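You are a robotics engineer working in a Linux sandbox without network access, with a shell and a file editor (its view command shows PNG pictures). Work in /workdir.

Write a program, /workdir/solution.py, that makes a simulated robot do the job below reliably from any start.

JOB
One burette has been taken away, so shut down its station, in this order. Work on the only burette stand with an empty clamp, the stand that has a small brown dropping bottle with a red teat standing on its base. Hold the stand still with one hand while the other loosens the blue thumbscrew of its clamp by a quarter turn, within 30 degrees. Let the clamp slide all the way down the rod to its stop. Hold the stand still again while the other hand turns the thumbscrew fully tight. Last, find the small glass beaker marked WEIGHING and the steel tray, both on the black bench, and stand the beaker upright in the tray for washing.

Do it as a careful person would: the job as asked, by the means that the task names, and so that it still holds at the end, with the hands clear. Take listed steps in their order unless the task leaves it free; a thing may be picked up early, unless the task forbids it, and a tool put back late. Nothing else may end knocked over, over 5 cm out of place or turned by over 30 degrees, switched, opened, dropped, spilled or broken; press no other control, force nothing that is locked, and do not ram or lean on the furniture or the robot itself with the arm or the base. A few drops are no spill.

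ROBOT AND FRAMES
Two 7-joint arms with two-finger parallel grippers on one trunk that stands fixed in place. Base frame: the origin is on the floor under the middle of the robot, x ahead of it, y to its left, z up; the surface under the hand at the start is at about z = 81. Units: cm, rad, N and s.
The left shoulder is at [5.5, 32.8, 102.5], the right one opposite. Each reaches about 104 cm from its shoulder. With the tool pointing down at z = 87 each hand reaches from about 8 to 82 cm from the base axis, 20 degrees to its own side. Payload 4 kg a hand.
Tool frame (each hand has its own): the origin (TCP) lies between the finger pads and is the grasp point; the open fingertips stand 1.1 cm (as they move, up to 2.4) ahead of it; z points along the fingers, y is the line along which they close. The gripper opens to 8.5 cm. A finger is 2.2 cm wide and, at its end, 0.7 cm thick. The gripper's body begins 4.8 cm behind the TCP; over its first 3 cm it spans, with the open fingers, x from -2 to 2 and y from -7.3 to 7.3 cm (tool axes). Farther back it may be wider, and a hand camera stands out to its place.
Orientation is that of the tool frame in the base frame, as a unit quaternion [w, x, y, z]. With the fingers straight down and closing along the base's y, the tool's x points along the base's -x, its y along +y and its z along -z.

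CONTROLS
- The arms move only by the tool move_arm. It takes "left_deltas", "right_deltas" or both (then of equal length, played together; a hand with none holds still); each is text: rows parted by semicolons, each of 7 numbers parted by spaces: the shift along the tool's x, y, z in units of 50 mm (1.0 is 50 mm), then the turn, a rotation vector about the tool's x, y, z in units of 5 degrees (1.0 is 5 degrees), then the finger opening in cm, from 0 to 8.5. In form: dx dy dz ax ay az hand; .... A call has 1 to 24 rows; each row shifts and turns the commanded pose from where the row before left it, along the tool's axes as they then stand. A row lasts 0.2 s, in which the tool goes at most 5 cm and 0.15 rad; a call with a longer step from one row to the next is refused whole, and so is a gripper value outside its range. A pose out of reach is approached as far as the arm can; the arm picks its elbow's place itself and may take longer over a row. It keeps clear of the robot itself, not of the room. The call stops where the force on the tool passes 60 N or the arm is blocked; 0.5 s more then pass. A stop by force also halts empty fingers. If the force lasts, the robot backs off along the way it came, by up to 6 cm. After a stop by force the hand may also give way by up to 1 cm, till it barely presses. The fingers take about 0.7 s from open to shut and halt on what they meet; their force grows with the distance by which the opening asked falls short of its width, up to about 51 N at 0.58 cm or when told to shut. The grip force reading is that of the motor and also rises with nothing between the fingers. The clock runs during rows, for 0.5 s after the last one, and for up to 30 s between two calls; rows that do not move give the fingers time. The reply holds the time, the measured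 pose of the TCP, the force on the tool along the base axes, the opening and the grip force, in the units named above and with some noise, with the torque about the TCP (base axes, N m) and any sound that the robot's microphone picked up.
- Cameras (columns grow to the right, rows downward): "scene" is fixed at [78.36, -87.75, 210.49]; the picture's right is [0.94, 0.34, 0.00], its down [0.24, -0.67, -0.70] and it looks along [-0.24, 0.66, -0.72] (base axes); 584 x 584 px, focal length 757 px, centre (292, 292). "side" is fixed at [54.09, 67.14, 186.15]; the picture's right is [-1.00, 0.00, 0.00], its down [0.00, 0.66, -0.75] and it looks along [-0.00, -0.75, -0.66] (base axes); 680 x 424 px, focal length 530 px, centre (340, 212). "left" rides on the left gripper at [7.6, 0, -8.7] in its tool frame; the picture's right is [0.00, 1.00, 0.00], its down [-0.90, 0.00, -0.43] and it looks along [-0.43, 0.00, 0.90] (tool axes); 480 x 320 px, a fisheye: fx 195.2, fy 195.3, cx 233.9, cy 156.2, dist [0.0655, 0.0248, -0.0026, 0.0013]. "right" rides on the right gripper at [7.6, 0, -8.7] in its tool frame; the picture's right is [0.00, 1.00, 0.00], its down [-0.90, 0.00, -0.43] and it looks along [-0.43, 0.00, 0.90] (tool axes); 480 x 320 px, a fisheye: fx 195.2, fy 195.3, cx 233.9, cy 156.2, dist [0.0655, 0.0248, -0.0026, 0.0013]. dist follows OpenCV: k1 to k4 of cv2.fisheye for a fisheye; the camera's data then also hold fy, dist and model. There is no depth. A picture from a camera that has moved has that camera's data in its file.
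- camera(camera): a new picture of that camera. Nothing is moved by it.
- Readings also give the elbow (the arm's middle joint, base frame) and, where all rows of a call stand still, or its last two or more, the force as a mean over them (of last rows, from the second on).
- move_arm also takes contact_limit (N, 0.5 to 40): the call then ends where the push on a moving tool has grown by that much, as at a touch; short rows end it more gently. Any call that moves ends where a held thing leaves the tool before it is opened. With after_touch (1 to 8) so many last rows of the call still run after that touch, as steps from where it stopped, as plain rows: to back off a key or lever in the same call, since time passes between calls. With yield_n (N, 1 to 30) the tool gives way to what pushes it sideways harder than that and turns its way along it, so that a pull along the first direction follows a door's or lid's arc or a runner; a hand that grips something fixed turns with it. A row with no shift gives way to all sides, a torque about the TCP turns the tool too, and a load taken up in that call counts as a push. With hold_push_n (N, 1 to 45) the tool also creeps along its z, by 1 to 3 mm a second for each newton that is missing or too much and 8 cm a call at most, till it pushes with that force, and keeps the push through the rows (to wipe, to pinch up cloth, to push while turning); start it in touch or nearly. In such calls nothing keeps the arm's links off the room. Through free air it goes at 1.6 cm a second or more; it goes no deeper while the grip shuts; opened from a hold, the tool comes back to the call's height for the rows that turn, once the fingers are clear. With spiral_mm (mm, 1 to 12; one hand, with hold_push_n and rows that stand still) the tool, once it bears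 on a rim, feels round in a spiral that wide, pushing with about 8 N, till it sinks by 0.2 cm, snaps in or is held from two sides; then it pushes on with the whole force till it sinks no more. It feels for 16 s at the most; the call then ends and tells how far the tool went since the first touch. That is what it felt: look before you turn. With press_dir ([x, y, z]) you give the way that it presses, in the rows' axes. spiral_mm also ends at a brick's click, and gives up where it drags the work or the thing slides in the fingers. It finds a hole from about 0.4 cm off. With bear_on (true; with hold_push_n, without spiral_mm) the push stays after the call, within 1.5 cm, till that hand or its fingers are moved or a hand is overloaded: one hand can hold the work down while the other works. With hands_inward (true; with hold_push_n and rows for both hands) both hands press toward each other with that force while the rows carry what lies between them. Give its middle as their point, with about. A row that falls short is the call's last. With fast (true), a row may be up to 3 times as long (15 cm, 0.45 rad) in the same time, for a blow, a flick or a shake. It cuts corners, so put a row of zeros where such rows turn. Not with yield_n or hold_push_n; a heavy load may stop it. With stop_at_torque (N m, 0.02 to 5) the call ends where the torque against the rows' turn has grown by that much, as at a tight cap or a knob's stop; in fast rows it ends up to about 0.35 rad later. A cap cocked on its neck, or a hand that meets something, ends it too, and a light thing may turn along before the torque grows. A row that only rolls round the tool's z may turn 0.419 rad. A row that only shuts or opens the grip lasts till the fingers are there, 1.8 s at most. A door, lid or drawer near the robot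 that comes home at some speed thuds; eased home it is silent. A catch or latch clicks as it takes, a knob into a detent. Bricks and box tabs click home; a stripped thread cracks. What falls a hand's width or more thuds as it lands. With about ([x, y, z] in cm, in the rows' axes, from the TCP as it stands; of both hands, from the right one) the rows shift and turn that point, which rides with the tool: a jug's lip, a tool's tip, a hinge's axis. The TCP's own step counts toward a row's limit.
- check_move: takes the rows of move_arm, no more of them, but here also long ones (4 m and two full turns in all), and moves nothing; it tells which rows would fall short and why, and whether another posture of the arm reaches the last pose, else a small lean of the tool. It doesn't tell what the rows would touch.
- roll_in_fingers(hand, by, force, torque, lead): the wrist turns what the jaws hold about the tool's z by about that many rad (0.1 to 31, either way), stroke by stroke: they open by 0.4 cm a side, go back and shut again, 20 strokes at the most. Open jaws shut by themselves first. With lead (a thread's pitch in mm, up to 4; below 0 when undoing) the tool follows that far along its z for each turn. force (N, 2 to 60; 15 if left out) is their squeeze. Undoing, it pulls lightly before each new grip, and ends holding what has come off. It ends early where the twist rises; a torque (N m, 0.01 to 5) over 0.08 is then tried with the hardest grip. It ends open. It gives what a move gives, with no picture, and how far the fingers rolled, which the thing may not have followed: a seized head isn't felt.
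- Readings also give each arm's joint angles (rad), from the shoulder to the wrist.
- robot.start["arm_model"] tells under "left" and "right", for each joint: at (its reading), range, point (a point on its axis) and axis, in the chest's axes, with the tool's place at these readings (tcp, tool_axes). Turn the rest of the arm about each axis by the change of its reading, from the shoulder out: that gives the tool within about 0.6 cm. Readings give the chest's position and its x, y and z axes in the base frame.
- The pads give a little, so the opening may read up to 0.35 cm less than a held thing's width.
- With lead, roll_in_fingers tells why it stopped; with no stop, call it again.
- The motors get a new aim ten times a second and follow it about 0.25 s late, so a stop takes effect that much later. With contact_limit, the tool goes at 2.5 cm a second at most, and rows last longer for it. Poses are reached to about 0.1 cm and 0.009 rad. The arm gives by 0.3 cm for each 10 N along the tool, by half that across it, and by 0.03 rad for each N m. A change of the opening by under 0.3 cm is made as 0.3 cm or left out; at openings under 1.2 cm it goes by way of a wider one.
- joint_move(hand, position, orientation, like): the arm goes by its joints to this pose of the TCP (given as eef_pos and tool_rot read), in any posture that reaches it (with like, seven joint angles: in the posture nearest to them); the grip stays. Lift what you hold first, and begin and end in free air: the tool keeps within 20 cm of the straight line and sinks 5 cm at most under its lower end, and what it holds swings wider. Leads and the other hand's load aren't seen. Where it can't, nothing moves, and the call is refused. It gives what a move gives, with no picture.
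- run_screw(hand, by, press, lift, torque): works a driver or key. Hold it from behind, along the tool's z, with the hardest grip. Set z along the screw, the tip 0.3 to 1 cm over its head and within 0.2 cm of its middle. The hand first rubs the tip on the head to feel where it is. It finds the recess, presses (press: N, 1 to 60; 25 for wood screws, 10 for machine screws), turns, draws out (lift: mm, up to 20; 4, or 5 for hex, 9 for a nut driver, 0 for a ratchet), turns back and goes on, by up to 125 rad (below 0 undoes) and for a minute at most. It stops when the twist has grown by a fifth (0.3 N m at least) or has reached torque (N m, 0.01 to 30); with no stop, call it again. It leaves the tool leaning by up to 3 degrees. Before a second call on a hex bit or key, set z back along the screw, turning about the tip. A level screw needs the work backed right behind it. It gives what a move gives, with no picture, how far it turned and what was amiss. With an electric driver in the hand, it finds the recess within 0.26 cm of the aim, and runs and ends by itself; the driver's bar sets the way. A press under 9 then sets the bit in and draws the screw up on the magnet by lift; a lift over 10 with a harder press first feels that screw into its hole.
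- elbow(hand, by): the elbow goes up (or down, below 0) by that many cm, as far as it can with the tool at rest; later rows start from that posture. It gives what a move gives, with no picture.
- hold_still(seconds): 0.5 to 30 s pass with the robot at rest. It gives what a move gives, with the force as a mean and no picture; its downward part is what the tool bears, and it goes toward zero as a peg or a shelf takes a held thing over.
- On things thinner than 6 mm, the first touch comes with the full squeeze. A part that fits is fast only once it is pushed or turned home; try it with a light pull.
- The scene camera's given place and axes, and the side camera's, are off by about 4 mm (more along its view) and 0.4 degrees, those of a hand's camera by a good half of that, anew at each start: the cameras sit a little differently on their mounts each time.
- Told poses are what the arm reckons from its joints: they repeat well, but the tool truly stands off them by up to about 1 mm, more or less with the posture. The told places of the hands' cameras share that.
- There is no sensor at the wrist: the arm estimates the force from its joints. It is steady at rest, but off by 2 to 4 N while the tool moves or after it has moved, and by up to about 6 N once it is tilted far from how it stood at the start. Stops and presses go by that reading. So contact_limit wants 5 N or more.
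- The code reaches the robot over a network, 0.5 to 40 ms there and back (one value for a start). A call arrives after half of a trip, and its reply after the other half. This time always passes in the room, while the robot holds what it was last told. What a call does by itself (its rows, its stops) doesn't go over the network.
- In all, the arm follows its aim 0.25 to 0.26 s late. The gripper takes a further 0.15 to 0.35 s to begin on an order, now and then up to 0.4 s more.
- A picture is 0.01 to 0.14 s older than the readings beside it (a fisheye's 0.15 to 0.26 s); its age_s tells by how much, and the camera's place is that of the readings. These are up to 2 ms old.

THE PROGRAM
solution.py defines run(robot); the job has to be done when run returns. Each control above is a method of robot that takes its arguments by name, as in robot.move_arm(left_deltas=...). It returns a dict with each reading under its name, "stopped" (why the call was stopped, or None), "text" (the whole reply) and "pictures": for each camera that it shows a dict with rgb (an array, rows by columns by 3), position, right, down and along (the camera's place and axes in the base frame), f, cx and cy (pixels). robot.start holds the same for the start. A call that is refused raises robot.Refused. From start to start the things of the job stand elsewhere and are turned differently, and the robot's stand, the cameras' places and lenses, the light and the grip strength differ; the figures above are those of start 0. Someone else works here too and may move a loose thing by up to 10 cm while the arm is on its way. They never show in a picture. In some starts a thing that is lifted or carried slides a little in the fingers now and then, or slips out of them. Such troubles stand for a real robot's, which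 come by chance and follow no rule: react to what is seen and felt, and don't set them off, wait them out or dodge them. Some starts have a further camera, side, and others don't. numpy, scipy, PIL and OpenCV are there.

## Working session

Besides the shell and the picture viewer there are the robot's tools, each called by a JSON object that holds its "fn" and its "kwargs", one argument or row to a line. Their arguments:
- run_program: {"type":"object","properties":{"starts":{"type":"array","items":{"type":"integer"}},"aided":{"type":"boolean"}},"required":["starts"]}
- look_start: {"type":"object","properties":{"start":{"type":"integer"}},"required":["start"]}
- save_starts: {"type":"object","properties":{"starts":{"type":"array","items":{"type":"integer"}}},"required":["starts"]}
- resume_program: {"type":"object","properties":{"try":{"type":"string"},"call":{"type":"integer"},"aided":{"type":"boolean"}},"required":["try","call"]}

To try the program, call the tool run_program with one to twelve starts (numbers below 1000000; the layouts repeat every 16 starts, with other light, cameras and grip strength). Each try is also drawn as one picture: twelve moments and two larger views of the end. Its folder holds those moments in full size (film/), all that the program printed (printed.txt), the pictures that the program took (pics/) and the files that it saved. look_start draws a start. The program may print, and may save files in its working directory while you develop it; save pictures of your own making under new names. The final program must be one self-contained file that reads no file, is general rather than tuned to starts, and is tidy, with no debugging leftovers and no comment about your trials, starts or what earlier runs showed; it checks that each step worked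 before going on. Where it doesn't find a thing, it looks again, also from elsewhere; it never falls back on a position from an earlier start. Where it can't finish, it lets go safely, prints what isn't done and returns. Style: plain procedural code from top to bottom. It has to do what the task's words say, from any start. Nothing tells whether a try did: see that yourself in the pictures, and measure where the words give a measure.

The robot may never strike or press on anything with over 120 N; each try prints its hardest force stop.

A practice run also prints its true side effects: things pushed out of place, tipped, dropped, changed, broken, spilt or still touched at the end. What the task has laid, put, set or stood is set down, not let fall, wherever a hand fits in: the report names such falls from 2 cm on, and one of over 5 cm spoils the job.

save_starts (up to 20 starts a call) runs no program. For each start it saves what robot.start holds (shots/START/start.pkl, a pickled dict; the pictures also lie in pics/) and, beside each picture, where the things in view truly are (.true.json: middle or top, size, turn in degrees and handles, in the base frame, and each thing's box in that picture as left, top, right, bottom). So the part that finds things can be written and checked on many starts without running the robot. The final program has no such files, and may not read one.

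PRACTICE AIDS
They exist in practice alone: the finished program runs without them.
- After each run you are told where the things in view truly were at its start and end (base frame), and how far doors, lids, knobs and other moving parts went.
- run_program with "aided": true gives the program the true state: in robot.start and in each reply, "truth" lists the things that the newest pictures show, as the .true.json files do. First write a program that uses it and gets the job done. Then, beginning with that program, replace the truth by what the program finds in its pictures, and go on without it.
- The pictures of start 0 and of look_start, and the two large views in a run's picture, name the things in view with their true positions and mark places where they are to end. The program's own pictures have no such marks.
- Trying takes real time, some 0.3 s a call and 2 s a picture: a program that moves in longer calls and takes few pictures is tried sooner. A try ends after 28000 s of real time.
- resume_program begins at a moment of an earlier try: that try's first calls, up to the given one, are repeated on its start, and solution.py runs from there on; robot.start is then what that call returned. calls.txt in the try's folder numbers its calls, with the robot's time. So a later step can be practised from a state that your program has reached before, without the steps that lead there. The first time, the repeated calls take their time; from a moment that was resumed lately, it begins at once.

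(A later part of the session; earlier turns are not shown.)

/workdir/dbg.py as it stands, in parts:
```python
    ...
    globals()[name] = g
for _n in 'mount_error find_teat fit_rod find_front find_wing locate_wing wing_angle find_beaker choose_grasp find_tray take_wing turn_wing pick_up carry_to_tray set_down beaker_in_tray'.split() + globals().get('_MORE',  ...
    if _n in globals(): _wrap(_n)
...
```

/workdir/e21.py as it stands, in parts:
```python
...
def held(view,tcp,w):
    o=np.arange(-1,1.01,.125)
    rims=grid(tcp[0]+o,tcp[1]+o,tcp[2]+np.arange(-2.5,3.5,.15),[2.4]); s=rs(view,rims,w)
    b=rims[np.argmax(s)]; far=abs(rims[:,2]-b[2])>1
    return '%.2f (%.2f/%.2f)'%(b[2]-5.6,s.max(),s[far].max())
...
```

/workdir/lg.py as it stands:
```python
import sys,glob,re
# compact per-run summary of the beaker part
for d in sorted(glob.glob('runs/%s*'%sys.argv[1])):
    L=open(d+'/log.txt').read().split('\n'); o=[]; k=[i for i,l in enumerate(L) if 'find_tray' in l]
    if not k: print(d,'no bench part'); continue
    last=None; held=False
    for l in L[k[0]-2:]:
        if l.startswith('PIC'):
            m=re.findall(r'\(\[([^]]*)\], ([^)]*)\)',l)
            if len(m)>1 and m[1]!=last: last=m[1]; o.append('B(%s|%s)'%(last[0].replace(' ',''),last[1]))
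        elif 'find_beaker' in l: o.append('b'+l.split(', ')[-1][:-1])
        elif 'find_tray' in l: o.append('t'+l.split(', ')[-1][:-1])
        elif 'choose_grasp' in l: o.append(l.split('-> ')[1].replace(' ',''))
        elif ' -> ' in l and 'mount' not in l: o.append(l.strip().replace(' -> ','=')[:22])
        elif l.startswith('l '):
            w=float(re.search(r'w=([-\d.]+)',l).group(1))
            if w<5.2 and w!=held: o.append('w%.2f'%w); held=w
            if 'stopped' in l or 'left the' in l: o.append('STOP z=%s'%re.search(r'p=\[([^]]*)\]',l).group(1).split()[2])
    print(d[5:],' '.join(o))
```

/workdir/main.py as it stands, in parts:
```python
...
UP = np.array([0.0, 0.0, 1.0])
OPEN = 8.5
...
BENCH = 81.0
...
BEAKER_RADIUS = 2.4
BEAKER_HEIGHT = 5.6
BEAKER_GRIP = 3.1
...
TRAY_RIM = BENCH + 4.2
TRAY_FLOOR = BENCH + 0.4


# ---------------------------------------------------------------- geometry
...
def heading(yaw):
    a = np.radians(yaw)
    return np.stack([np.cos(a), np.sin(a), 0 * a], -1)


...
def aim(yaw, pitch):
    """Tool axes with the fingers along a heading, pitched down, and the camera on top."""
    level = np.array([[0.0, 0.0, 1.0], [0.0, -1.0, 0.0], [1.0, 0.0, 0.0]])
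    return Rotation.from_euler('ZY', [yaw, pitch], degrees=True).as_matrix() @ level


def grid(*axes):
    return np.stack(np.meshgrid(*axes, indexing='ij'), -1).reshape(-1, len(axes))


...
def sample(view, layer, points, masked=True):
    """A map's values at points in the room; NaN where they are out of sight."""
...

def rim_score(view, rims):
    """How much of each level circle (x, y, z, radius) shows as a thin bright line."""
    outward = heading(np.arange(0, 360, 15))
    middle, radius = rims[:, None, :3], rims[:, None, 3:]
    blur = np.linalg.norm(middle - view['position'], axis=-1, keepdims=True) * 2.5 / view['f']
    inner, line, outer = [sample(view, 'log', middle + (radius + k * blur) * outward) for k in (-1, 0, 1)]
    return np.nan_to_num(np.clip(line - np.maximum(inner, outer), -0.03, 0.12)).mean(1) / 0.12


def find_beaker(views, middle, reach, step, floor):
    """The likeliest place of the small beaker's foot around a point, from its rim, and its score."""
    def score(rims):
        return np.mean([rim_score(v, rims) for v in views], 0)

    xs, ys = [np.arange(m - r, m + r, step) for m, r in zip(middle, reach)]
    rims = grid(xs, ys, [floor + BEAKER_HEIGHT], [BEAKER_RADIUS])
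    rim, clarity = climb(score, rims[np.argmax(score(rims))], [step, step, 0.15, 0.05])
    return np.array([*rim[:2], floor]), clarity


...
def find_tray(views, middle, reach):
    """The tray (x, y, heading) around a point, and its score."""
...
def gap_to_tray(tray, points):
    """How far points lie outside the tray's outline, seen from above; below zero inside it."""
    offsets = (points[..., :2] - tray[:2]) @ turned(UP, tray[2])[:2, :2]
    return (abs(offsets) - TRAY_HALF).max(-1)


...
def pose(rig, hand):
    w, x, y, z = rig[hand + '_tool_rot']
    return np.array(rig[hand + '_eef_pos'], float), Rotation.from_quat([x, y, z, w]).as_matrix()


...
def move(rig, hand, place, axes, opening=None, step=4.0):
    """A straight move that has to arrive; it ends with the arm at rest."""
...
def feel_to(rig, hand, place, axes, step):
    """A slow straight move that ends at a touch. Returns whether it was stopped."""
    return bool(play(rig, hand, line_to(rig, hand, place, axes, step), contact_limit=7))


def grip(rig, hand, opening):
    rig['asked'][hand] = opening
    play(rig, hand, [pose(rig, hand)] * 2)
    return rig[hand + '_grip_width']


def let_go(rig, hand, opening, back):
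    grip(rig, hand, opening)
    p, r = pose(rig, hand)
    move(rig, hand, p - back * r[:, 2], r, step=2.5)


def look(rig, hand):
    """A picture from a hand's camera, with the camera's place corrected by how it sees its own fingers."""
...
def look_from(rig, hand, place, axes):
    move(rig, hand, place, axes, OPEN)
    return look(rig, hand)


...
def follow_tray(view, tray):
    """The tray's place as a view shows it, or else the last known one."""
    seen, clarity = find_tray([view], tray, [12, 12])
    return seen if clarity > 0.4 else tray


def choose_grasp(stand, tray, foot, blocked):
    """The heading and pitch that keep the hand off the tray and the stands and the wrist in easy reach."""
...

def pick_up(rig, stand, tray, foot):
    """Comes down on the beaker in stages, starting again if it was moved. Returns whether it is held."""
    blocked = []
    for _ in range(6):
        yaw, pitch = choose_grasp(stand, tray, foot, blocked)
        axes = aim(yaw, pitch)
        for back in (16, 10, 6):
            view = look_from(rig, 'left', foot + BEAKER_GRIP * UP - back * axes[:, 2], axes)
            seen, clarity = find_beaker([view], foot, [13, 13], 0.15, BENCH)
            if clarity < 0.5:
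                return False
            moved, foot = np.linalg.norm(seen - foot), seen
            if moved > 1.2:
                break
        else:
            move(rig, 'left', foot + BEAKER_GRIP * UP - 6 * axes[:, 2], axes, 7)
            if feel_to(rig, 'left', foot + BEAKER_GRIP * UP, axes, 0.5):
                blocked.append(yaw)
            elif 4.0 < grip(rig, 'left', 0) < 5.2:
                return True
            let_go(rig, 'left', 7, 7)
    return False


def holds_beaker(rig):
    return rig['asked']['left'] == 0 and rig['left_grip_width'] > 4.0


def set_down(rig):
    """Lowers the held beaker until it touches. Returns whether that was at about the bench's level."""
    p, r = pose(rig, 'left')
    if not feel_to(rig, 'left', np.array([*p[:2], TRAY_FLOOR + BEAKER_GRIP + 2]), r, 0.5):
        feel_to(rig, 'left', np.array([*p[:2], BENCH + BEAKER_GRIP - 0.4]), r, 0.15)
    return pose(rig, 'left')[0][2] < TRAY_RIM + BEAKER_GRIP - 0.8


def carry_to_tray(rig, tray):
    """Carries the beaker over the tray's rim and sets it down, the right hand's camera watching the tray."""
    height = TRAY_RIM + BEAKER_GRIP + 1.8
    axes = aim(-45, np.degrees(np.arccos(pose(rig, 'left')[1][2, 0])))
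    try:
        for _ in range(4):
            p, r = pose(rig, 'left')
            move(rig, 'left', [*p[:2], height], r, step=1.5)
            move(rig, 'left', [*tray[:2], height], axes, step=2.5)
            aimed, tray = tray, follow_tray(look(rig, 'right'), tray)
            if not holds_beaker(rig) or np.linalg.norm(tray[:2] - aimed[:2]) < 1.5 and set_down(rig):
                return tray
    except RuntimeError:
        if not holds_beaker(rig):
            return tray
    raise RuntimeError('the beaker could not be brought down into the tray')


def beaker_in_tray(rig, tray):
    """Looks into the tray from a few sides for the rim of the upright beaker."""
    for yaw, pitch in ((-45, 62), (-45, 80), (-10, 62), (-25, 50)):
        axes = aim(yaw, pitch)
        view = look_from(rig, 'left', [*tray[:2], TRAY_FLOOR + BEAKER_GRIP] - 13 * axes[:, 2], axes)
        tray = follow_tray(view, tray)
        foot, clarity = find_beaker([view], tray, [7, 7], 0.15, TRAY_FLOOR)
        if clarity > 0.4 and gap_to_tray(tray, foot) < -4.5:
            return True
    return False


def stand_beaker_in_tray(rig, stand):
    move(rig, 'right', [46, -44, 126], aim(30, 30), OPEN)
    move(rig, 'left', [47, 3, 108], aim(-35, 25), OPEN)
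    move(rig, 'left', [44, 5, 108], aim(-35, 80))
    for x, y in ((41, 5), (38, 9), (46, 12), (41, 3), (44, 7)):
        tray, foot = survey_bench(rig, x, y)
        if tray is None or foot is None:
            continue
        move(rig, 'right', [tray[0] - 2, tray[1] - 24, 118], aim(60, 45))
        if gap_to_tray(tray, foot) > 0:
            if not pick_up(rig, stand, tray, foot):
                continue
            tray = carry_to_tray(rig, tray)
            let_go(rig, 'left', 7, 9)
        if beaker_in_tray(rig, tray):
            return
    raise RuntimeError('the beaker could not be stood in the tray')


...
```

```bash
cd /workdir && cp main.py good_v2.py && python3 lg.py 014 && cat runs/015_start37/printed.txt
```

```text
014_start30 B(40.5,7.5,84.0|0) t0.91 b0.90 (60,62) b1.00 b1.00 b1.00 w4.68 pick_up=True B(42.1,-9.8,90.0|0) t0.79 STOP z=84.52 set_down=True carry_to_tray=[ 41.9   B(42.0,-9.7,84.4|0) t0.87 b0.54 beaker_in_tray=True
014_start32 B(53.6,3.7,84.0|0) t0.75 b0.89 (0,62) b1.00 b1.00 b1.00 w4.52 pick_up=True B(42.3,-20.3,89.9|0) t0.72 STOP z=84.55 set_down=True carry_to_tray=[ 42.1   B(42.3,-20.3,84.4|0) t0.87 b0.18 t0.93 b1.00 beaker_in_tray=True
014_start33 B(51.7,14.8,84.0|0) t0.92 b0.90 (0,62) b1.00 b1.00 b1.00 w4.68 pick_up=True B(42.3,-9.9,90.1|0) t0.80 STOP z=84.49 set_down=True carry_to_tray=[ 42.1 - B(42.4,-10.0,84.4|0) t0.87 b0.58 beaker_in_tray=True
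014_start34 B(32.2,14.6,84.0|0) t0.77 b0.66 (60,62) b1.00 b1.00 b1.00 w4.60 pick_up=True w4.55 B(41.8,-19.7,87.3|1) t0.61 B(43.6,-30.7,87.5|1) t0.51 B(44.4,-40.4,87.5|1) t0.31 STOP z=87.23 set_down=True carry_to_tray=[ 44.5 - B(44.5,-40.5,84.0|0) t0.27 b0.75 beaker_in_tray=True
014_start35 B(46.6,22.0,84.0|0) t0.93 b0.77 (0,75) b1.00 b1.00 b1.00 w4.61 pick_up=True w4.56 B(47.2,-10.1,89.9|0) t0.59 STOP z=84.57 set_down=True carry_to_tray=[47.05 - B(47.2,-10.2,84.4|0) t0.93 b0.45 beaker_in_tray=True
014_start36 B(35.4,18.0,84.0|0) t0.90 b0.82 (60,62) b1.00 b1.00 b1.00 w4.55 pick_up=True w4.61 B(42.2,-10.0,86.5|1) t0.59 B(42.8,-20.7,86.5|1) t0.58 B(43.4,-30.7,86.6|1) t0.30 STOP z=87.49 set_down=True carry_to_tray=[ 43.65  B(43.5,-30.7,84.0|0) t0.38 b0.74 beaker_in_tray=True
014_start37 B(59.4,1.5,84.0|0) t0.85 b0.91 (0,62) b1.00 b1.00 b1.00 w4.68 pick_up=True w4.60 B(47.3,-10.0,87.2|2) t0.51 B(40.6,-12.3,87.1|2) t0.16 STOP z=86.97 set_down=True carry_to_tray=[ 40.45  B(40.7,-12.4,84.0|0) t0.27 b1.00 beaker_in_tray=True
014_start38 B(52.3,12.3,84.0|0) t0.72 b0.84 (0,62) b1.00 b1.00 b1.00 w4.64 pick_up=True B(47.0,-19.9,90.0|0) t0.80 STOP z=84.48 set_down=True carry_to_tray=[ 46.75  B(47.0,-19.9,84.4|0) t0.87 b0.23 t0.93 b0.88 beaker_in_tray=True
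014_start39 B(59.4,24.3,84.0|0) t0.93 b0.84 (0,62) b1.00 b1.00 b1.00 w4.49 pick_up=True B(46.7,-9.5,89.9|0) t0.78 STOP z=84.59 set_down=True carry_to_tray=[ 46.85  B(46.7,-9.5,84.4|0) t0.87 b0.30 t0.93 b0.87 beaker_in_tray=True
014_start40 B(41.7,28.1,84.0|0) t0.85 b0.90 (0,90) b0.94 b1.00 B(43.9,34.0,84.0|0) b0.98 (0,90) b0.98 b1.00 b1.00 w4.52 pick_up=True B(41.9,-14.5,89.8|0) t0.61 w4.47 STOP z=84.48 set_down=True carry_to_tray=[ 41.85  B(42.0,-14.6,84.4|0) t0.87 b0.65 beaker_in_tray=True
014_start41 B(54.7,20.2,84.0|0) t0.65 b0.81 (0,62) b1.00 b1.00 b1.00 w4.64 pick_up=True w4.59 B(42.3,-20.2,89.9|0) t0.68 STOP z=84.49 set_down=True carry_to_tray=[ 42.1   B(42.3,-20.2,84.4|0) t0.81 b1.00 beaker_in_tray=True
014_start42 B(47.2,18.7,84.0|0) t0.77 b0.88 (0,75) b1.00 b1.00 b1.00 w4.76 pick_up=True B(41.9,-20.1,90.2|0) t0.57 w4.71 STOP z=84.42 set_down=True carry_to_tray=[ 41.9 - B(41.9,-20.1,84.4|0) t0.87 b0.19 t0.91 b0.89 beaker_in_tray=True
130.3 83.99 [ 0.05 -0.04  0.01] 0 4.68 44.2 None
132.2 85.99 [ 0.11  0.05 -1.99] 1 4.56 45.6 None
133.5 87.96 [ 0.06  0.04 -1.96] 1 4.56 45.7 None
134.8 89.99 [ 0.09  0.02 -1.99] 2 4.56 45.7 None
136.3 89.96 [ 0.11  0.1  -1.96] 1 4.56 45.7 None
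137.9 90.03 [ 0.15  0.01 -2.03] 1 4.56 45.8 None
139.4 89.94 [ 0.05  0.   -1.94] 1 4.56 46.0 None
140.7 93.01 [ 0.07  0.04 -2.01] 1 4.56 46.0 None
142.6 92.95 [ 0.13  0.08 -1.95] 1 4.56 45.5 None
```

```bash
cd /workdir && python3 - <<'EOF'
s=open('main.py').read()
s=s.replace('''TRAY_FLOOR = BENCH + 0.4
''','''TRAY_FLOOR = BENCH + 0.4
CARRY_HEIGHT = TRAY_RIM + BEAKER_HEIGHT + 2.7
''')
old=s[s.index('def rim_score'):s.index('def find_beaker')]
new='''def rim_score(view, rims, masked=True):
    """How much of each level circle (x, y, z, radius) shows as a thin bright line."""
    outward = heading(np.arange(0, 360, 15))
    middle, radius = rims[:, None, :3], rims[:, None, 3:]
    blur = np.maximum(np.linalg.norm(middle - view['position'], axis=-1, keepdims=True) * 2.5 / view['f'], 0.2)
    inner, line, outer = [sample(view, 'log', middle + (radius + k * blur) * outward, masked) for k in (-1, 0, 1)]
    return np.nan_to_num(np.clip(line - np.maximum(inner, outer), -0.03, 0.12)).mean(1) / 0.12


'''
s=s.replace(old,new)
old=s[s.index('def pick_up'):s.index('def stand_beaker_in_tray')]
new='''def holds_beaker(rig):
    return rig['asked']['left'] == 0 and 4.0 < rig['left_grip_width'] < 5.2


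def take_beaker(rig, stand, tray, foot):
    """Comes down on the beaker in stages, starting again if it was moved. Returns whether it is held."""
    blocked = []
    for _ in range(6):
        yaw, pitch = choose_grasp(stand, tray, foot, blocked)
        axes = aim(yaw, pitch)
        for back in (16, 10, 6):
            view = look_from(rig, 'left', foot + BEAKER_GRIP * UP - back * axes[:, 2], axes)
            seen, clarity = find_beaker([view], foot, [13, 13], 0.15, BENCH)
            if clarity < 0.5:
                return False
            moved, foot = np.linalg.norm(seen - foot), seen
            if moved > 1.2:
                break
        else:
            move(rig, 'left', foot + BEAKER_GRIP * UP - 6 * axes[:, 2], axes, 7)
            if feel_to(rig, 'left', foot + BEAKER_GRIP * UP, axes, 0.5):
                blocked.append(yaw)
            else:
                grip(rig, 'left', 0)
                if holds_beaker(rig):
                    return True
            let_go(rig, 'left', 7, 7)
    return False


def carry(rig, place, axes, step):
    """Moves the beaker to a point above the tray's rim, however low it hangs. Returns whether it is still held."""
    try:
        move(rig, 'left', [*place[:2], CARRY_HEIGHT], axes, step=step)
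    except RuntimeError:
        grip(rig, 'left', 0)
        if holds_beaker(rig):
            raise
    return holds_beaker(rig)


def has_slid(rig):
    """Whether the held beaker's rim is seen well below where it was when the fingers shut."""
    x, y, z = pose(rig, 'left')[0] + (BEAKER_HEIGHT - BEAKER_GRIP) * UP
    near = np.arange(-1, 1.01, 0.125)
    rims = grid(x + near, y + near, z + np.arange(-5, 1, 0.15), [BEAKER_RADIUS])
    scores = rim_score(look(rig, 'left'), rims, False)
    return scores.max() > 0.5 and rims[np.argmax(scores), 2] < z - 1.5


def set_down(rig):
    """Lowers the held beaker until it touches."""
    p, r = pose(rig, 'left')
    if not feel_to(rig, 'left', np.array([*p[:2], TRAY_FLOOR + BEAKER_GRIP + 2]), r, 0.4):
        feel_to(rig, 'left', np.array([*p[:2], BENCH + BEAKER_GRIP - 0.4]), r, 0.15)


def pick_up(rig, stand, tray, foot):
    """Lifts the beaker; if it slides in the fingers it is put back and taken afresh. Returns whether it is held."""
    for last_try in (False, False, True):
        if not take_beaker(rig, stand, tray, foot):
            return False
        p, r = pose(rig, 'left')
        if carry(rig, p, r, 1.5):
            if last_try or not has_slid(rig):
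                return True
            set_down(rig)
        let_go(rig, 'left', 7, 7)
        foot = np.array([*p[:2], BENCH])
    return False


def carry_to_tray(rig, tray):
    """Sets the beaker down in the tray, which the right hand's camera watches. Returns the tray's place."""
    axes = aim(-45, np.degrees(np.arccos(pose(rig, 'left')[1][2, 0])))
    for _ in range(5):
        aimed = tray
        if not carry(rig, aimed, axes, 2.5):
            return tray
        tray = follow_tray(look(rig, 'right'), tray)
        if np.linalg.norm(tray[:2] - aimed[:2]) < 1.5:
            set_down(rig)
            tray = follow_tray(look(rig, 'right'), tray)
            if np.linalg.norm(tray[:2] - aimed[:2]) < 2.5 or not carry(rig, aimed, axes, 1.5):
                return tray
    raise RuntimeError('the beaker could not be brought down into the tray')


def beaker_in_tray(rig, tray):
    """Looks from a few sides until one picture shows the tray with the upright beaker's rim inside it."""
    for yaw, pitch in ((-45, 62), (-45, 80), (-10, 62), (-25, 50)):
        axes = aim(yaw, pitch)
        view = look_from(rig, 'left', [*tray[:2], TRAY_FLOOR + BEAKER_GRIP] - 13 * axes[:, 2], axes)
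        seen, tray_clarity = find_tray([view], tray, [12, 12])
        foot, foot_clarity = find_beaker([view], seen, [7, 7], 0.15, TRAY_FLOOR)
        if tray_clarity > 0.55 and foot_clarity > 0.4 and gap_to_tray(seen, foot) < -4.5:
            return True
    return False


'''
s=s.replace(old,new)
open('main.py','w').write(s)
d=open('dbg.py').read()
d=d.replace("pick_up carry_to_tray set_down beaker_in_tray","take_beaker has_slid pick_up carry_to_tray beaker_in_tray")
open('dbg.py','w').write(d)
EOF
cat main.py dbg.py > solution.py; python3 -c "import solution"; awk 'length>120' main.py
```

```text
(no output)
```

{"fn": "run_program", "kwargs": {
  "starts": [34,36,37],
  "aided": true
}}

```text
start 34: the program ran to its end; ended at 149 s after 86 calls; force stops 0; side effects: none; picture: runs/016_start34/film.png
truly, at the start (base frame, cm): burette stand middle [73.2, 5.6, 111.9], turned -90.0 degrees; third stand thumbscrew middle [68.0, 7.6, 134.4], turned to 0.0 degrees (shut 0.0, open 180.0); third stand burette clamp middle [71.5, 6.8, 134.4], slid to -0.0 (shut 0.0, open 43.0); weighing beaker middle [32.2, 14.6, 84.0], turned -149.0 degrees; steel tray top [42.0, -20.0, 81.3], turned -90.0 degrees; alkali burette pinch bead middle [69.0, 32.6, 120.5], slid to -0.0 (shut 0.0, open 0.2); small glass funnel middle [45.0, -45.0, 86.1], turned -90.0 degrees; steel tray middle [42.0, -20.0, 83.1], turned -90.0 degrees; acid burette stopcock middle [66.6, 51.2, 119.9], turned to 0.0 degrees (shut 0.0, open 90.0); fourth stand thumbscrew middle [68.0, -26.6, 134.1], turned to -0.0 degrees (shut 0.0, open 180.0); upturned acid burette clamp lever middle [68.9, -35.0, 134.4], turned to -0.5 degrees (shut 0.0, open 35.0); alkali burette clamp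 lever middle [68.9, 34.2, 136.7], turned to -0.5 degrees (shut 0.0, open 35.0); amber alkali burette clamp lever middle [68.9, -18.7, 133.9], turned to -0.5 degrees (shut 0.0, open 35.0); fourth stand burette clamp middle [71.5, -26.7, 134.1], slid to 0.0 (shut 0.0, open 42.0); acid burette clamp lever middle [68.9, 48.8, 136.6], turned to -0.6 degrees (shut 0.0, open 35.0); second stand burette clamp middle [71.5, 41.4, 136.7], slid to 0.0 (shut 0.0, open 45.0)
truly, at the end (base frame, cm): burette stand middle [73.2, 5.6, 111.9], turned -90.0 degrees; third stand thumbscrew middle [68.0, 6.2, 91.4], turned to 0.0 degrees (shut 0.0, open 180.0); third stand burette clamp middle [71.5, 5.4, 91.4], slid to 43.0 (shut 0.0, open 43.0); weighing beaker middle [42.4, -19.8, 84.4], turned 107.0 degrees; steel tray top [42.0, -20.0, 81.3], turned -90.0 degrees; steel tray middle [42.0, -20.0, 83.1], turned -90.0 degrees; small glass funnel middle [45.0, -45.0, 86.1], turned -90.0 degrees; upturned alkali burette clamp lever middle [69.0, -2.7, 91.4], turned to -12.0 degrees (shut 0.0, open 35.0); upturned acid burette clamp lever middle [68.9, -35.0, 134.4], turned to -0.5 degrees (shut 0.0, open 35.0); burette stand middle [73.2, -24.7, 111.7], turned -90.0 degrees; fourth stand thumbscrew middle [68.0, -26.6, 134.1], turned to -0.0 degrees (shut 0.0, open 180.0); fourth stand burette clamp middle [71.5, -26.7, 134.1], slid to 0.0 (shut 0.0, open 42.0); upturned acid burette middle [69.0, -38.7, 147.0], turned 91.0 degrees; beaker middle [80.3, -45.8, 116.7], turned -122.0 degrees; amber alkali burette clamp lever middle [68.9, -18.7, 133.9], turned to -0.5 degrees (shut 0.0, open 35.0); third stand free clamp lever middle [69.0, 11.8, 91.4], turned to -12.0 degrees (shut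 0.0, open 35.0)
truly, parts that move: third stand thumbscrew turns from 0 (shut) to 180 (open) degrees: 0 at the start, 0 to 104.6 on the way, 0 at the end; third stand burette clamp slides from 0 (shut) to 430 (open) mm: -0 at the start, -0 to 430 on the way, 430 at the end; alkali burette pinch bead slides from 0 (shut) to 2 (open) mm: -0 at the start, -0 to -0 on the way, -0 at the end; acid burette stopcock turns from 0 (shut) to 90 (open) degrees: 0 at the start, 0 to 0 on the way, 0 at the end; fourth stand thumbscrew turns from 0 (shut) to 180 (open) degrees: -0 at the start, -0 to -0 on the way, -0 at the end; upturned acid burette clamp lever turns from 0 (shut) to 35 (open) degrees: -0.5 at the start, -0.5 to -0.5 on the way, -0.5 at the end; alkali burette clamp lever turns from 0 (shut) to 35 (open) degrees: -0.5 at the start, -0.5 to -0.5 on the way, -0.5 at the end; amber alkali burette clamp lever turns from 0 (shut) to 35 (open) degrees: -0.5 at the start, -0.5 to -0.5 on the way, -0.5 at the end
The station is shut down and the beaker stands in the tray.

start 36: the program ran to its end; ended at 151 s after 86 calls; force stops 0; side effects: none; picture: runs/016_start36/film.png
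truly, at the start (base frame, cm): burette stand middle [73.2, 15.6, 111.9], turned -90.0 degrees; third stand thumbscrew middle [68.0, 17.6, 134.4], turned to 0.0 degrees (shut 0.0, open 180.0); third stand burette clamp middle [71.5, 16.8, 134.4], slid to -0.0 (shut 0.0, open 43.0); weighing beaker middle [35.4, 18.0, 84.0], turned 78.0 degrees; steel tray top [42.0, -10.0, 81.3], turned -90.0 degrees; small glass funnel middle [45.0, -35.0, 86.1], turned -90.0 degrees; steel tray middle [42.0, -10.0, 83.1], turned -90.0 degrees; upturned acid burette clamp lever middle [68.9, -25.0, 134.4], turned to -0.5 degrees (shut 0.0, open 35.0); third stand free clamp lever middle [69.0, 23.1, 134.4], turned to -12.0 degrees (shut 0.0, open 35.0); acid burette stopcock middle [66.6, 61.2, 119.9], turned to 0.0 degrees (shut 0.0, open 90.0); alkali burette clamp lever middle [68.9, 44.2, 136.7], turned to -0.5 degrees (shut 0.0, open 35.0); fourth stand thumbscrew middle [68.0, -16.6, 134.1], turned to -0.0 degrees (shut 0.0, open 180.0); second stand thumbscrew middle [68.0, 51.3, 136.7], turned to 0.0 degrees (shut 0.0, open 180.0); beaker middle [80.3, -35.8, 116.7], turned -122.0 degrees; fourth stand burette clamp middle [71.5, -16.7, 134.1], slid to 0.0 (shut 0.0, open 42.0); dropping bottle middle [81.0, 38.6, 118.0], turned -128.0 degrees
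truly, at the end (base frame, cm): burette stand middle [73.1, 15.5, 111.9], turned -90.0 degrees; third stand thumbscrew middle [67.9, 16.2, 91.4], turned to 0.0 degrees (shut 0.0, open 180.0); third stand burette clamp middle [71.4, 15.4, 91.4], slid to 43.0 (shut 0.0, open 43.0); weighing beaker middle [42.1, -10.0, 84.4], turned -26.0 degrees; steel tray top [42.0, -10.0, 81.3], turned -90.0 degrees; steel tray middle [42.0, -10.0, 83.1], turned -90.0 degrees; small glass funnel middle [45.0, -35.0, 86.1], turned -90.0 degrees; upturned alkali burette clamp lever middle [68.9, 7.3, 91.4], turned to -12.0 degrees (shut 0.0, open 35.0); upturned acid burette clamp lever middle [68.9, -25.0, 134.4], turned to -0.5 degrees (shut 0.0, open 35.0); right cupboard left drawer middle [49.2, -0.7, 63.2], slid to 1.4 (shut 0.0, open 36.0); burette stand middle [73.2, -14.7, 111.7], turned -90.0 degrees; fourth stand thumbscrew middle [68.0, -16.6, 134.1], turned to -0.0 degrees (shut 0.0, open 180.0); fourth stand burette clamp middle [71.5, -16.7, 134.1], slid to 0.0 (shut 0.0, open 42.0); upturned acid burette middle [69.0, -28.7, 147.0], turned 91.0 degrees; beaker middle [80.3, -35.8, 116.7], turned -122.0 degrees; amber alkali burette clamp lever middle [68.9, -8.7, 133.9], turned to -0.5 degrees (shut 0.0, open 35.0)
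truly, parts that move: third stand thumbscrew turns from 0 (shut) to 180 (open) degrees: 0 at the start, 0 to 104.7 on the way, 0 at the end; third stand burette clamp slides from 0 (shut) to 430 (open) mm: -0 at the start, -0 to 430 on the way, 430 at the end; upturned acid burette clamp lever turns from 0 (shut) to 35 (open) degrees: -0.5 at the start, -0.5 to -0.5 on the way, -0.5 at the end; third stand free clamp lever turns from 0 (shut) to 35 (open) degrees: -12 at the start, -12 to -12 on the way, -12 at the end; acid burette stopcock turns from 0 (shut) to 90 (open) degrees: 0 at the start, 0 to 0 on the way, 0 at the end; alkali burette clamp lever turns from 0 (shut) to 35 (open) degrees: -0.5 at the start, -0.5 to -0.5 on the way, -0.5 at the end; fourth stand thumbscrew turns from 0 (shut) to 180 (open) degrees: -0 at the start, -0 to -0 on the way, -0 at the end; second stand thumbscrew turns from 0 (shut) to 180 (open) degrees: 0 at the start, 0 to 0 on the way, 0 at the end
The station is shut down and the beaker stands in the tray.

start 37: the program ran to its end; ended at 147 s after 84 calls; force stops 0; side effects: none; picture: runs/016_start37/film.png
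truly, at the start (base frame, cm): burette stand middle [78.2, 15.6, 111.9], turned -90.0 degrees; third stand thumbscrew middle [73.0, 17.6, 134.4], turned to 0.0 degrees (shut 0.0, open 180.0); third stand burette clamp middle [76.5, 16.8, 134.4], slid to -0.0 (shut 0.0, open 43.0); weighing beaker middle [59.4, 1.5, 84.0], turned -109.0 degrees; steel tray top [47.0, -10.0, 81.3], turned -90.0 degrees; small glass funnel middle [50.0, -35.0, 86.1], turned -90.0 degrees; steel tray middle [47.0, -10.0, 83.1], turned -90.0 degrees; upturned acid burette clamp lever middle [73.9, -25.0, 134.4], turned to -0.5 degrees (shut 0.0, open 35.0); third stand free clamp lever middle [74.0, 23.1, 134.4], turned to -12.0 degrees (shut 0.0, open 35.0); fourth stand thumbscrew middle [73.0, -16.6, 134.1], turned to -0.0 degrees (shut 0.0, open 180.0); alkali burette clamp lever middle [73.9, 44.2, 136.7], turned to -0.5 degrees (shut 0.0, open 35.0)
truly, at the end (base frame, cm): burette stand middle [78.2, 15.6, 111.9], turned -90.0 degrees; third stand thumbscrew middle [73.0, 16.2, 91.4], turned to 0.0 degrees (shut 0.0, open 180.0); third stand burette clamp middle [76.5, 15.4, 91.4], slid to 43.0 (shut 0.0, open 43.0); weighing beaker middle [47.2, -9.9, 84.4], turned -154.0 degrees; steel tray top [47.0, -10.0, 81.3], turned -90.0 degrees; steel tray middle [47.0, -10.0, 83.1], turned -90.0 degrees; small glass funnel middle [50.0, -35.0, 86.1], turned -90.0 degrees; upturned alkali burette clamp lever middle [73.9, 7.3, 91.4], turned to -12.0 degrees (shut 0.0, open 35.0); upturned acid burette clamp lever middle [73.9, -25.0, 134.4], turned to -0.5 degrees (shut 0.0, open 35.0); fourth stand thumbscrew middle [73.0, -16.6, 134.1], turned to -0.0 degrees (shut 0.0, open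 180.0); burette stand middle [78.2, -14.7, 111.7], turned -90.0 degrees; fourth stand burette clamp middle [76.5, -16.7, 134.1], slid to 0.0 (shut 0.0, open 42.0); upturned acid burette middle [74.0, -28.7, 147.0], turned 91.0 degrees; beaker middle [85.3, -35.8, 116.7], turned -122.0 degrees; amber alkali burette clamp lever middle [73.9, -8.7, 133.9], turned to -0.5 degrees (shut 0.0, open 35.0); third stand free clamp lever middle [73.9, 21.8, 91.4], turned to -12.0 degrees (shut 0.0, open 35.0)
truly, parts that move: third stand thumbscrew turns from 0 (shut) to 180 (open) degrees: 0 at the start, 0 to 103.6 on the way, 0 at the end; third stand burette clamp slides from 0 (shut) to 430 (open) mm: -0 at the start, -0 to 430 on the way, 430 at the end; upturned acid burette clamp lever turns from 0 (shut) to 35 (open) degrees: -0.5 at the start, -0.5 to -0.5 on the way, -0.5 at the end; third stand free clamp lever turns from 0 (shut) to 35 (open) degrees: -12 at the start, -12 to -12 on the way, -12 at the end; fourth stand thumbscrew turns from 0 (shut) to 180 (open) degrees: -0 at the start, -0 to -0 on the way, -0 at the end; alkali burette clamp lever turns from 0 (shut) to 35 (open) degrees: -0.5 at the start, -0.5 to -0.5 on the way, -0.5 at the end; upturned alkali burette clamp lever turns from 0 (shut) to 35 (open) degrees: -12 at the start, -12 to -12 on the way, -12 at the end; amber alkali burette clamp lever turns from 0 (shut) to 35 (open) degrees: -0.5 at the start, -0.5 to -0.5 on the way, -0.5 at the end
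The station is shut down and the beaker stands in the tray.
```

```bash
cd /workdir && python3 lg.py 016; tail -32 runs/016_start37/log.txt | cut -c1-200
```

```text
016_start34 B(32.2,14.6,84.0|0) t0.79 b0.66 (60,62) b1.00 b1.00 b1.00 w4.60 take_beaker=True B(32.2,14.7,93.3|0) has_slid=False pick_up=True B(42.4,-19.8,93.3|0) t0.95 w4.55 STOP z=84.53 B(42.4,-19.8,84.4|0) t0.65 carry_to_tray=[ 41.85  t0.93 b0.40 t0.93 b0.83 beaker_in_tray=True
016_start36 B(35.4,18.0,84.0|0) t0.91 b0.80 (60,62) b1.00 b1.00 b1.00 w4.64 take_beaker=True B(35.4,18.0,93.4|0) has_slid=False pick_up=True B(42.1,-10.1,93.4|0) t0.90 w4.61 STOP z=84.5 B(42.1,-10.0,84.4|0) t0.68 carry_to_tray=[41.85 - t0.93 b0.18 t1.00 b0.91 beaker_in_tray=True
016_start37 B(59.4,1.5,84.0|0) t0.85 b0.91 (0,62) b1.00 b1.00 b1.00 w4.64 take_beaker=True B(59.4,1.4,93.5|0) has_slid=False pick_up=True B(47.2,-9.8,93.5|1) t0.92 STOP z=84.46 B(47.2,-9.9,84.4|0) t0.68 carry_to_tray=[ 47.1   t0.87 b0.73 beaker_in_tray=True
PIC 17 left [([73.0, 16.2, 91.4], 0.0), ([59.4, 1.5, 84.0], 0), ([47.0, -10.0, 83.1], 0)]
    find_beaker -> ([59.33  1.57 81.  ], 1.00)
l t=122.1 n=4 p=[54.64  1.59 92.93] z=[ 0.47  0.   -0.88] e=[0.   0.02 0.  ] 0.004 F=[-1.2, -0.3, -0.5] M=[0.1, -0.31, 0.34] w=8.52 q=[ 0.1  0.9 -1.3  1.7 -1.7 -1.3  1.5]   
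PIC 18 left [([73.0, 16.2, 91.4], 0.0), ([59.4, 1.5, 84.0], 0), ([47.0, -10.0, 83.1], 0)]
    find_beaker -> ([59.27  1.49 81.  ], 1.00)
l t=123.4 n=3 p=[56.41  1.52 89.37] z=[ 0.46 -0.   -0.89] e=[-0.05  0.03 -0.03] 0.008 F=[-0.6, 0.7, 0.0] M=[0.11, -0.01, 0.15] w=8.52 q=[ 0.1  1.  -1.2  1.6 -1.7 -1.2  1.5]   
PIC 19 left [([73.0, 16.2, 91.4], 0.0), ([59.4, 1.5, 84.0], 0), ([47.0, -10.0, 83.1], 0)]
    find_beaker -> ([59.32  1.42 81.  ], 1.00)
l t=124.6 n=3 p=[56.5   1.37 89.5 ] z=[ 0.47 -0.   -0.88] e=[-0.01 -0.05  0.1 ] 0.003 F=[-0.4, 0.5, -0.1] M=[0.16, 0.0, 0.04] w=7.04 q=[ 0.1  1.  -1.2  1.6 -1.7 -1.2  1.5]   
l t=127.7 n=13 p=[59.42  1.39 84.04] z=[ 0.47 -0.   -0.88] e=[ 0.1  -0.03 -0.06] 0.002 F=[-0.6, 0.7, -0.9] M=[-0.04, -0.22, 0.36] w=7.04 q=[ 0.1  1.1 -1.1  1.6 -1.6 -1.2  1.5] {'contact_limit': 7}  
l t=129.5 n=1 p=[59.42  1.39 84.05] z=[ 0.47 -0.   -0.88] e=[0.   0.   0.01] 0.000 F=[-0.4, 0.8, -0.9] M=[-0.06, -0.23, 0.39] w=4.64 q=[ 0.1  1.1 -1.1  1.6 -1.6 -1.2  1.4]   
    take_beaker -> True
l t=131.8 n=9 p=[59.41  1.41 93.54] z=[ 0.47 -0.   -0.88] e=[-0.01  0.02  0.04] 0.000 F=[-1.2, 0.0, -1.5] M=[0.34, -0.19, -0.04] w=4.64 q=[ 0.1  0.9 -1.2  1.5 -1.7 -1.3  1.6]   
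PIC 20 left [([73.0, 16.2, 91.4], 0.0), ([59.4, 1.4, 93.5], 0), ([47.0, -10.0, 83.1], 0)]
    has_slid -> False
    pick_up -> True
l t=134.2 n=9 p=[47.19 -9.79 93.54] z=[ 0.33 -0.33 -0.88] e=[ 0.04 -0.04  0.04] 0.004 F=[-0.6, 0.5, -0.5] M=[-0.02, 0.16, 0.08] w=4.64 q=[ 0.1  1.  -1.4  1.7 -1.7 -1.1  2.1]   
    mount_error -> [0.01 0.03 0.29]
PIC 21 right [([73.0, 16.2, 91.4], 0.0), ([47.2, -9.8, 93.5], 1), ([47.0, -10.0, 83.1], 0)]
    find_tray -> ([47.15 -9.9  91.5 ], 0.92)
l t=138.5 n=18 p=[47.28 -9.89 86.44] z=[ 0.33 -0.33 -0.88] e=[ 0.09 -0.1  -0.06] 0.000 F=[-0.1, -0.5, 0.4] M=[0.11, 0.06, 0.11] w=4.64 q=[ 0.1  1.1 -1.3  1.8 -1.6 -1.   2. ] {'contact_limit': 7}  
l t=142.7 n=19 p=[47.18 -9.88 84.46] z=[ 0.33 -0.34 -0.88] e=[-0.01 -0.09  0.76] 0.008 F=[-1.3, 0.1, 1.3] M=[0.23, 0.08, 0.23] w=4.64 q=[ 0.1  1.1 -1.3  1.8 -1.5 -1.   1.9] {'contact_limit': 7} stoppe
PIC 22 right [([73.0, 16.2, 91.4], 0.0), ([47.2, -9.9, 84.4], 0), ([47.0, -10.0, 83.1], 0)]
    find_tray -> ([ 47.1  -10.05  88.5 ], 0.68)
    carry_to_tray -> [ 47.1  -10.05  88.5 ]
l t=144.1 n=1 p=[47.18 -9.88 84.46] z=[ 0.33 -0.34 -0.88] e=[0. 0. 0.] 0.000 F=[-1.3, 0.1, 1.0] M=[0.24, 0.07, 0.23] w=7.08 q=[ 0.1  1.1 -1.3  1.8 -1.5 -1.   1.9]   
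l t=145.8 n=6 p=[44.21 -6.81 92.4 ] z=[ 0.33 -0.34 -0.88] e=[0.03 0.05 0.01] 0.000 F=[-0.4, 0.6, -0.5] M=[-0.12, 0.07, -0.01] w=7.08 q=[ 0.   1.  -1.4  1.9 -1.7 -1.1  2. ]   
l t=146.9 n=3 p=[42.77 -5.78 95.96] z=[ 0.33 -0.33 -0.89] e=[-0.01 -0.05 -0.02] 0.008 F=[-0.6, 0.9, 0.6] M=[-0.17, 0.15, 0.11] w=8.52 q=[-0.   0.9 -1.5  1.9 -1.8 -1.1  2. ]   
PIC 23 left [([73.0, 16.2, 91.4], 0.0), ([47.2, -9.9, 84.4], 0), ([47.0, -10.0, 83.1], 0)]
    find_tray -> ([46.85 -9.85 90.75], 0.87)
    find_beaker -> ([47.14 -9.88 81.4 ], 0.73)
    beaker_in_tray -> True
```

```bash
cd /workdir && grep -h "find_front" runs/014_start37/log.txt; cat > x3.py <<'EOF'

def run(robot):
    global take_beaker
    rig = dict(robot.start, robot=robot); rig['asked'] = {'left': 0, 'right': OPEN}
    rig['pad views'] = {'left': [], 'right': []}; rig['mount'] = {'left': np.zeros(3), 'right': np.zeros(3)}
    stand = {'yaw': 0.0, 'front': np.array([69.9, 17.6, 82.8])}
    tray = np.array([47., -10, 90]); real = take_beaker; first = [1]
    take_beaker = lambda *a: bool(first and first.pop()) or real(*a)
    try:
        if pick_up(rig, stand, tray, np.array([59.4, 1.5, 81])):
            tray = carry_to_tray(rig, tray)
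            let_go(rig, 'left', 7, 9)
        print(beaker_in_tray(rig, tray))
    finally: pickle.dump(_V, open('views.pkl', 'wb'))
EOF
cat main.py dbg.py x3.py > solution.py
```

```text
    find_front -> (-0.25, [70.48 15.88 82.8 ])
```

{"fn": "resume_program", "kwargs": {
  "try": "014_start37",
  "call": 73,
  "aided": true
}}

```text
start 37: the program ran to its end; ended at 148 s after 11 calls; force stops 0; side effects: none; picture: runs/017_start37/film.png
truly, at the start (base frame, cm): burette stand middle [78.2, 15.6, 111.9], turned -90.0 degrees; third stand thumbscrew middle [73.0, 17.6, 134.4], turned to 0.0 degrees (shut 0.0, open 180.0); third stand burette clamp middle [76.5, 16.8, 134.4], slid to -0.0 (shut 0.0, open 43.0); weighing beaker middle [59.4, 1.5, 84.0], turned -109.0 degrees; steel tray top [47.0, -10.0, 81.3], turned -90.0 degrees; small glass funnel middle [50.0, -35.0, 86.1], turned -90.0 degrees; steel tray middle [47.0, -10.0, 83.1], turned -90.0 degrees; upturned acid burette clamp lever middle [73.9, -25.0, 134.4], turned to -0.5 degrees (shut 0.0, open 35.0); third stand free clamp lever middle [74.0, 23.1, 134.4], turned to -12.0 degrees (shut 0.0, open 35.0); fourth stand thumbscrew middle [73.0, -16.6, 134.1], turned to -0.0 degrees (shut 0.0, open 180.0); alkali burette clamp lever middle [73.9, 44.2, 136.7], turned to -0.5 degrees (shut 0.0, open 35.0)
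truly, at the end (base frame, cm): burette stand middle [78.2, 15.6, 111.9], turned -90.0 degrees; third stand thumbscrew middle [73.0, 16.2, 91.4], turned to 0.0 degrees (shut 0.0, open 180.0); third stand burette clamp middle [76.5, 15.4, 91.4], slid to 43.0 (shut 0.0, open 43.0); weighing beaker middle [47.1, -10.0, 84.4], turned -154.0 degrees; steel tray top [47.0, -10.0, 81.3], turned -90.0 degrees; steel tray middle [47.0, -10.0, 83.1], turned -90.0 degrees; small glass funnel middle [50.0, -35.0, 86.1], turned -90.0 degrees; upturned alkali burette clamp lever middle [73.9, 7.3, 91.4], turned to -12.0 degrees (shut 0.0, open 35.0); upturned acid burette clamp lever middle [73.9, -25.0, 134.4], turned to -0.5 degrees (shut 0.0, open 35.0); fourth stand thumbscrew middle [73.0, -16.6, 134.1], turned to -0.0 degrees (shut 0.0, open 180.0); burette stand middle [78.2, -14.7, 111.7], turned -90.0 degrees; fourth stand burette clamp middle [76.5, -16.7, 134.1], slid to 0.0 (shut 0.0, open 42.0); upturned acid burette middle [74.0, -28.7, 147.0], turned 91.0 degrees; beaker middle [85.3, -35.8, 116.7], turned -122.0 degrees; third stand free clamp lever middle [73.9, 21.8, 91.4], turned to -12.0 degrees (shut 0.0, open 35.0); amber alkali burette clamp lever middle [73.9, -8.7, 133.9], turned to -0.5 degrees (shut 0.0, open 35.0)
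truly, parts that move: third stand thumbscrew turns from 0 (shut) to 180 (open) degrees: 0 at the start, 0 to 0 on the way, 0 at the end; third stand burette clamp slides from 0 (shut) to 430 (open) mm: -0 at the start, -0 to 430 on the way, 430 at the end; upturned acid burette clamp lever turns from 0 (shut) to 35 (open) degrees: -0.5 at the start, -0.5 to -0.5 on the way, -0.5 at the end; third stand free clamp lever turns from 0 (shut) to 35 (open) degrees: -12 at the start, -12 to -12 on the way, -12 at the end; fourth stand thumbscrew turns from 0 (shut) to 180 (open) degrees: -0 at the start, -0 to -0 on the way, -0 at the end; alkali burette clamp lever turns from 0 (shut) to 35 (open) degrees: -0.5 at the start, -0.5 to -0.5 on the way, -0.5 at the end; upturned alkali burette clamp lever turns from 0 (shut) to 35 (open) degrees: -12 at the start, -12 to -12 on the way, -12 at the end; fourth stand burette clamp slides from 0 (shut) to 420 (open) mm: 0 at the start, 0 to 0 on the way, 0 at the end
True
```

```bash
cd /workdir && cat runs/017_start37/log.txt | cut -c1-130; cat runs/017_start37/calls.txt | tail -14 | cut -c1-150
```

```text
l t=132.6 n=9 p=[59.29  1.43 93.5 ] z=[ 0.47 -0.01 -0.88] e=[-0.06 -0.11  0.  ] 0.002 F=[-0.6, 0.2, -0.8] M=[-0.05, -0.04, 0.12] w
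PIC 0 left [([73.0, 16.2, 91.4], 0.0), ([59.4, 1.4, 93.5], 0), ([47.0, -10.0, 83.1], 0)]
    has_slid -> False
    pick_up -> True
l t=135.0 n=9 p=[47.   -9.92 93.55] z=[ 0.33 -0.33 -0.88] e=[0.   0.08 0.05] 0.006 F=[-0.1, 0.8, -1.0] M=[-0.15, 0.22, 0.14] w=4.6
    mount_error -> [0.01 0.04 0.29]
PIC 1 right [([73.0, 16.2, 91.4], 0.0), ([47.1, -10.0, 93.5], 0), ([47.0, -10.0, 83.1], 0)]
    find_tray -> ([ 47.05 -10.    91.75], 0.87)
l t=139.2 n=18 p=[ 47.1  -10.04  86.38] z=[ 0.33 -0.33 -0.88] e=[ 0.1  -0.12 -0.12] 0.000 F=[-0.8, -0.4, 0.4] M=[0.19, -0.14, 0.17
l t=143.3 n=18 p=[ 46.99 -10.04  84.41] z=[ 0.33 -0.34 -0.88] e=[-0.01 -0.12  0.71] 0.006 F=[-1.5, 0.0, 1.0] M=[0.02, -0.13, 0.28]
    mount_error -> [0.01 0.04 0.29]
PIC 2 right [([73.0, 16.2, 91.4], 0.0), ([47.1, -10.1, 84.4], 0), ([47.0, -10.0, 83.1], 0)]
    find_tray -> ([47.1  -9.55 88.5 ], 0.67)
    carry_to_tray -> [47.1  -9.55 88.5 ]
l t=144.8 n=1 p=[47.05 -9.96 84.41] z=[ 0.33 -0.34 -0.88] e=[0.06 0.08 0.  ] 0.000 F=[-1.5, -0.3, 0.5] M=[0.09, -0.28, 0.19] w=7.0
l t=146.5 n=6 p=[44.   -6.96 92.37] z=[ 0.33 -0.34 -0.88] e=[-0.05 -0.03  0.03] 0.000 F=[-0.2, -0.1, 0.0] M=[0.06, 0.2, 0.12] w=7.
l t=147.8 n=4 p=[42.75 -5.21 95.92] z=[ 0.34 -0.33 -0.88] e=[-0.03  0.02 -0.06] 0.005 F=[-0.9, 1.1, -0.3] M=[0.04, 0.03, 0.02] w=8
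    mount_error -> [ 0.06  0.29 -0.24]
PIC 3 left [([73.0, 16.2, 91.4], 0.0), ([47.1, -10.0, 84.4], 0), ([47.0, -10.0, 83.1], 0)]
    find_tray -> ([47.25 -9.95 90.25], 0.93)
    find_beaker -> ([ 47.14 -10.01  81.4 ], 0.66)
    beaker_in_tray -> True
71 125.4 s move_arm
72 128.5 s move_arm
73 130.3 s move_arm
74 132.6 s move_arm
75 132.6 s camera
76 135.0 s move_arm
77 135.0 s camera
78 139.2 s move_arm
79 143.3 s move_arm
80 143.3 s camera
81 144.8 s move_arm
82 146.5 s move_arm
83 147.8 s move_arm
84 147.8 s camera
```

{"fn": "resume_program", "kwargs": {
  "try": "014_start37",
  "call": 74,
  "aided": true
}}

```text
start 37: the program ran to its end; ended at 149 s after 11 calls; force stops 0; side effects: none; picture: runs/018_start37/film.png
truly, at the start (base frame, cm): burette stand middle [78.2, 15.6, 111.9], turned -90.0 degrees; third stand thumbscrew middle [73.0, 17.6, 134.4], turned to 0.0 degrees (shut 0.0, open 180.0); third stand burette clamp middle [76.5, 16.8, 134.4], slid to -0.0 (shut 0.0, open 43.0); weighing beaker middle [59.4, 1.5, 84.0], turned -109.0 degrees; steel tray top [47.0, -10.0, 81.3], turned -90.0 degrees; small glass funnel middle [50.0, -35.0, 86.1], turned -90.0 degrees; steel tray middle [47.0, -10.0, 83.1], turned -90.0 degrees; upturned acid burette clamp lever middle [73.9, -25.0, 134.4], turned to -0.5 degrees (shut 0.0, open 35.0); third stand free clamp lever middle [74.0, 23.1, 134.4], turned to -12.0 degrees (shut 0.0, open 35.0); fourth stand thumbscrew middle [73.0, -16.6, 134.1], turned to -0.0 degrees (shut 0.0, open 180.0); alkali burette clamp lever middle [73.9, 44.2, 136.7], turned to -0.5 degrees (shut 0.0, open 35.0)
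truly, at the end (base frame, cm): burette stand middle [78.2, 15.6, 111.9], turned -90.0 degrees; third stand thumbscrew middle [73.0, 16.2, 91.4], turned to 0.0 degrees (shut 0.0, open 180.0); third stand burette clamp middle [76.5, 15.4, 91.4], slid to 43.0 (shut 0.0, open 43.0); weighing beaker middle [47.1, -10.0, 84.4], turned -153.0 degrees; steel tray top [47.0, -10.0, 81.3], turned -90.0 degrees; steel tray middle [47.0, -10.0, 83.1], turned -90.0 degrees; small glass funnel middle [50.0, -35.0, 86.1], turned -90.0 degrees; upturned alkali burette clamp lever middle [73.9, 7.3, 91.4], turned to -12.0 degrees (shut 0.0, open 35.0); upturned acid burette clamp lever middle [73.9, -25.0, 134.4], turned to -0.5 degrees (shut 0.0, open 35.0); fourth stand thumbscrew middle [73.0, -16.6, 134.1], turned to -0.0 degrees (shut 0.0, open 180.0); burette stand middle [78.2, -14.7, 111.7], turned -90.0 degrees; fourth stand burette clamp middle [76.5, -16.7, 134.1], slid to 0.0 (shut 0.0, open 42.0); upturned acid burette middle [74.0, -28.7, 147.0], turned 91.0 degrees; beaker middle [85.3, -35.8, 116.7], turned -122.0 degrees; amber alkali burette clamp lever middle [73.9, -8.7, 133.9], turned to -0.5 degrees (shut 0.0, open 35.0); third stand free clamp lever middle [73.9, 21.8, 91.4], turned to -12.0 degrees (shut 0.0, open 35.0)
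truly, parts that move: third stand thumbscrew turns from 0 (shut) to 180 (open) degrees: 0 at the start, 0 to 0 on the way, 0 at the end; third stand burette clamp slides from 0 (shut) to 430 (open) mm: -0 at the start, -0 to 430 on the way, 430 at the end; upturned acid burette clamp lever turns from 0 (shut) to 35 (open) degrees: -0.5 at the start, -0.5 to -0.5 on the way, -0.5 at the end; third stand free clamp lever turns from 0 (shut) to 35 (open) degrees: -12 at the start, -12 to -12 on the way, -12 at the end; fourth stand thumbscrew turns from 0 (shut) to 180 (open) degrees: -0 at the start, -0 to -0 on the way, -0 at the end; alkali burette clamp lever turns from 0 (shut) to 35 (open) degrees: -0.5 at the start, -0.5 to -0.5 on the way, -0.5 at the end; upturned alkali burette clamp lever turns from 0 (shut) to 35 (open) degrees: -12 at the start, -12 to -12 on the way, -12 at the end; fourth stand burette clamp slides from 0 (shut) to 420 (open) mm: 0 at the start, 0 to 0 on the way, 0 at the end
True
```

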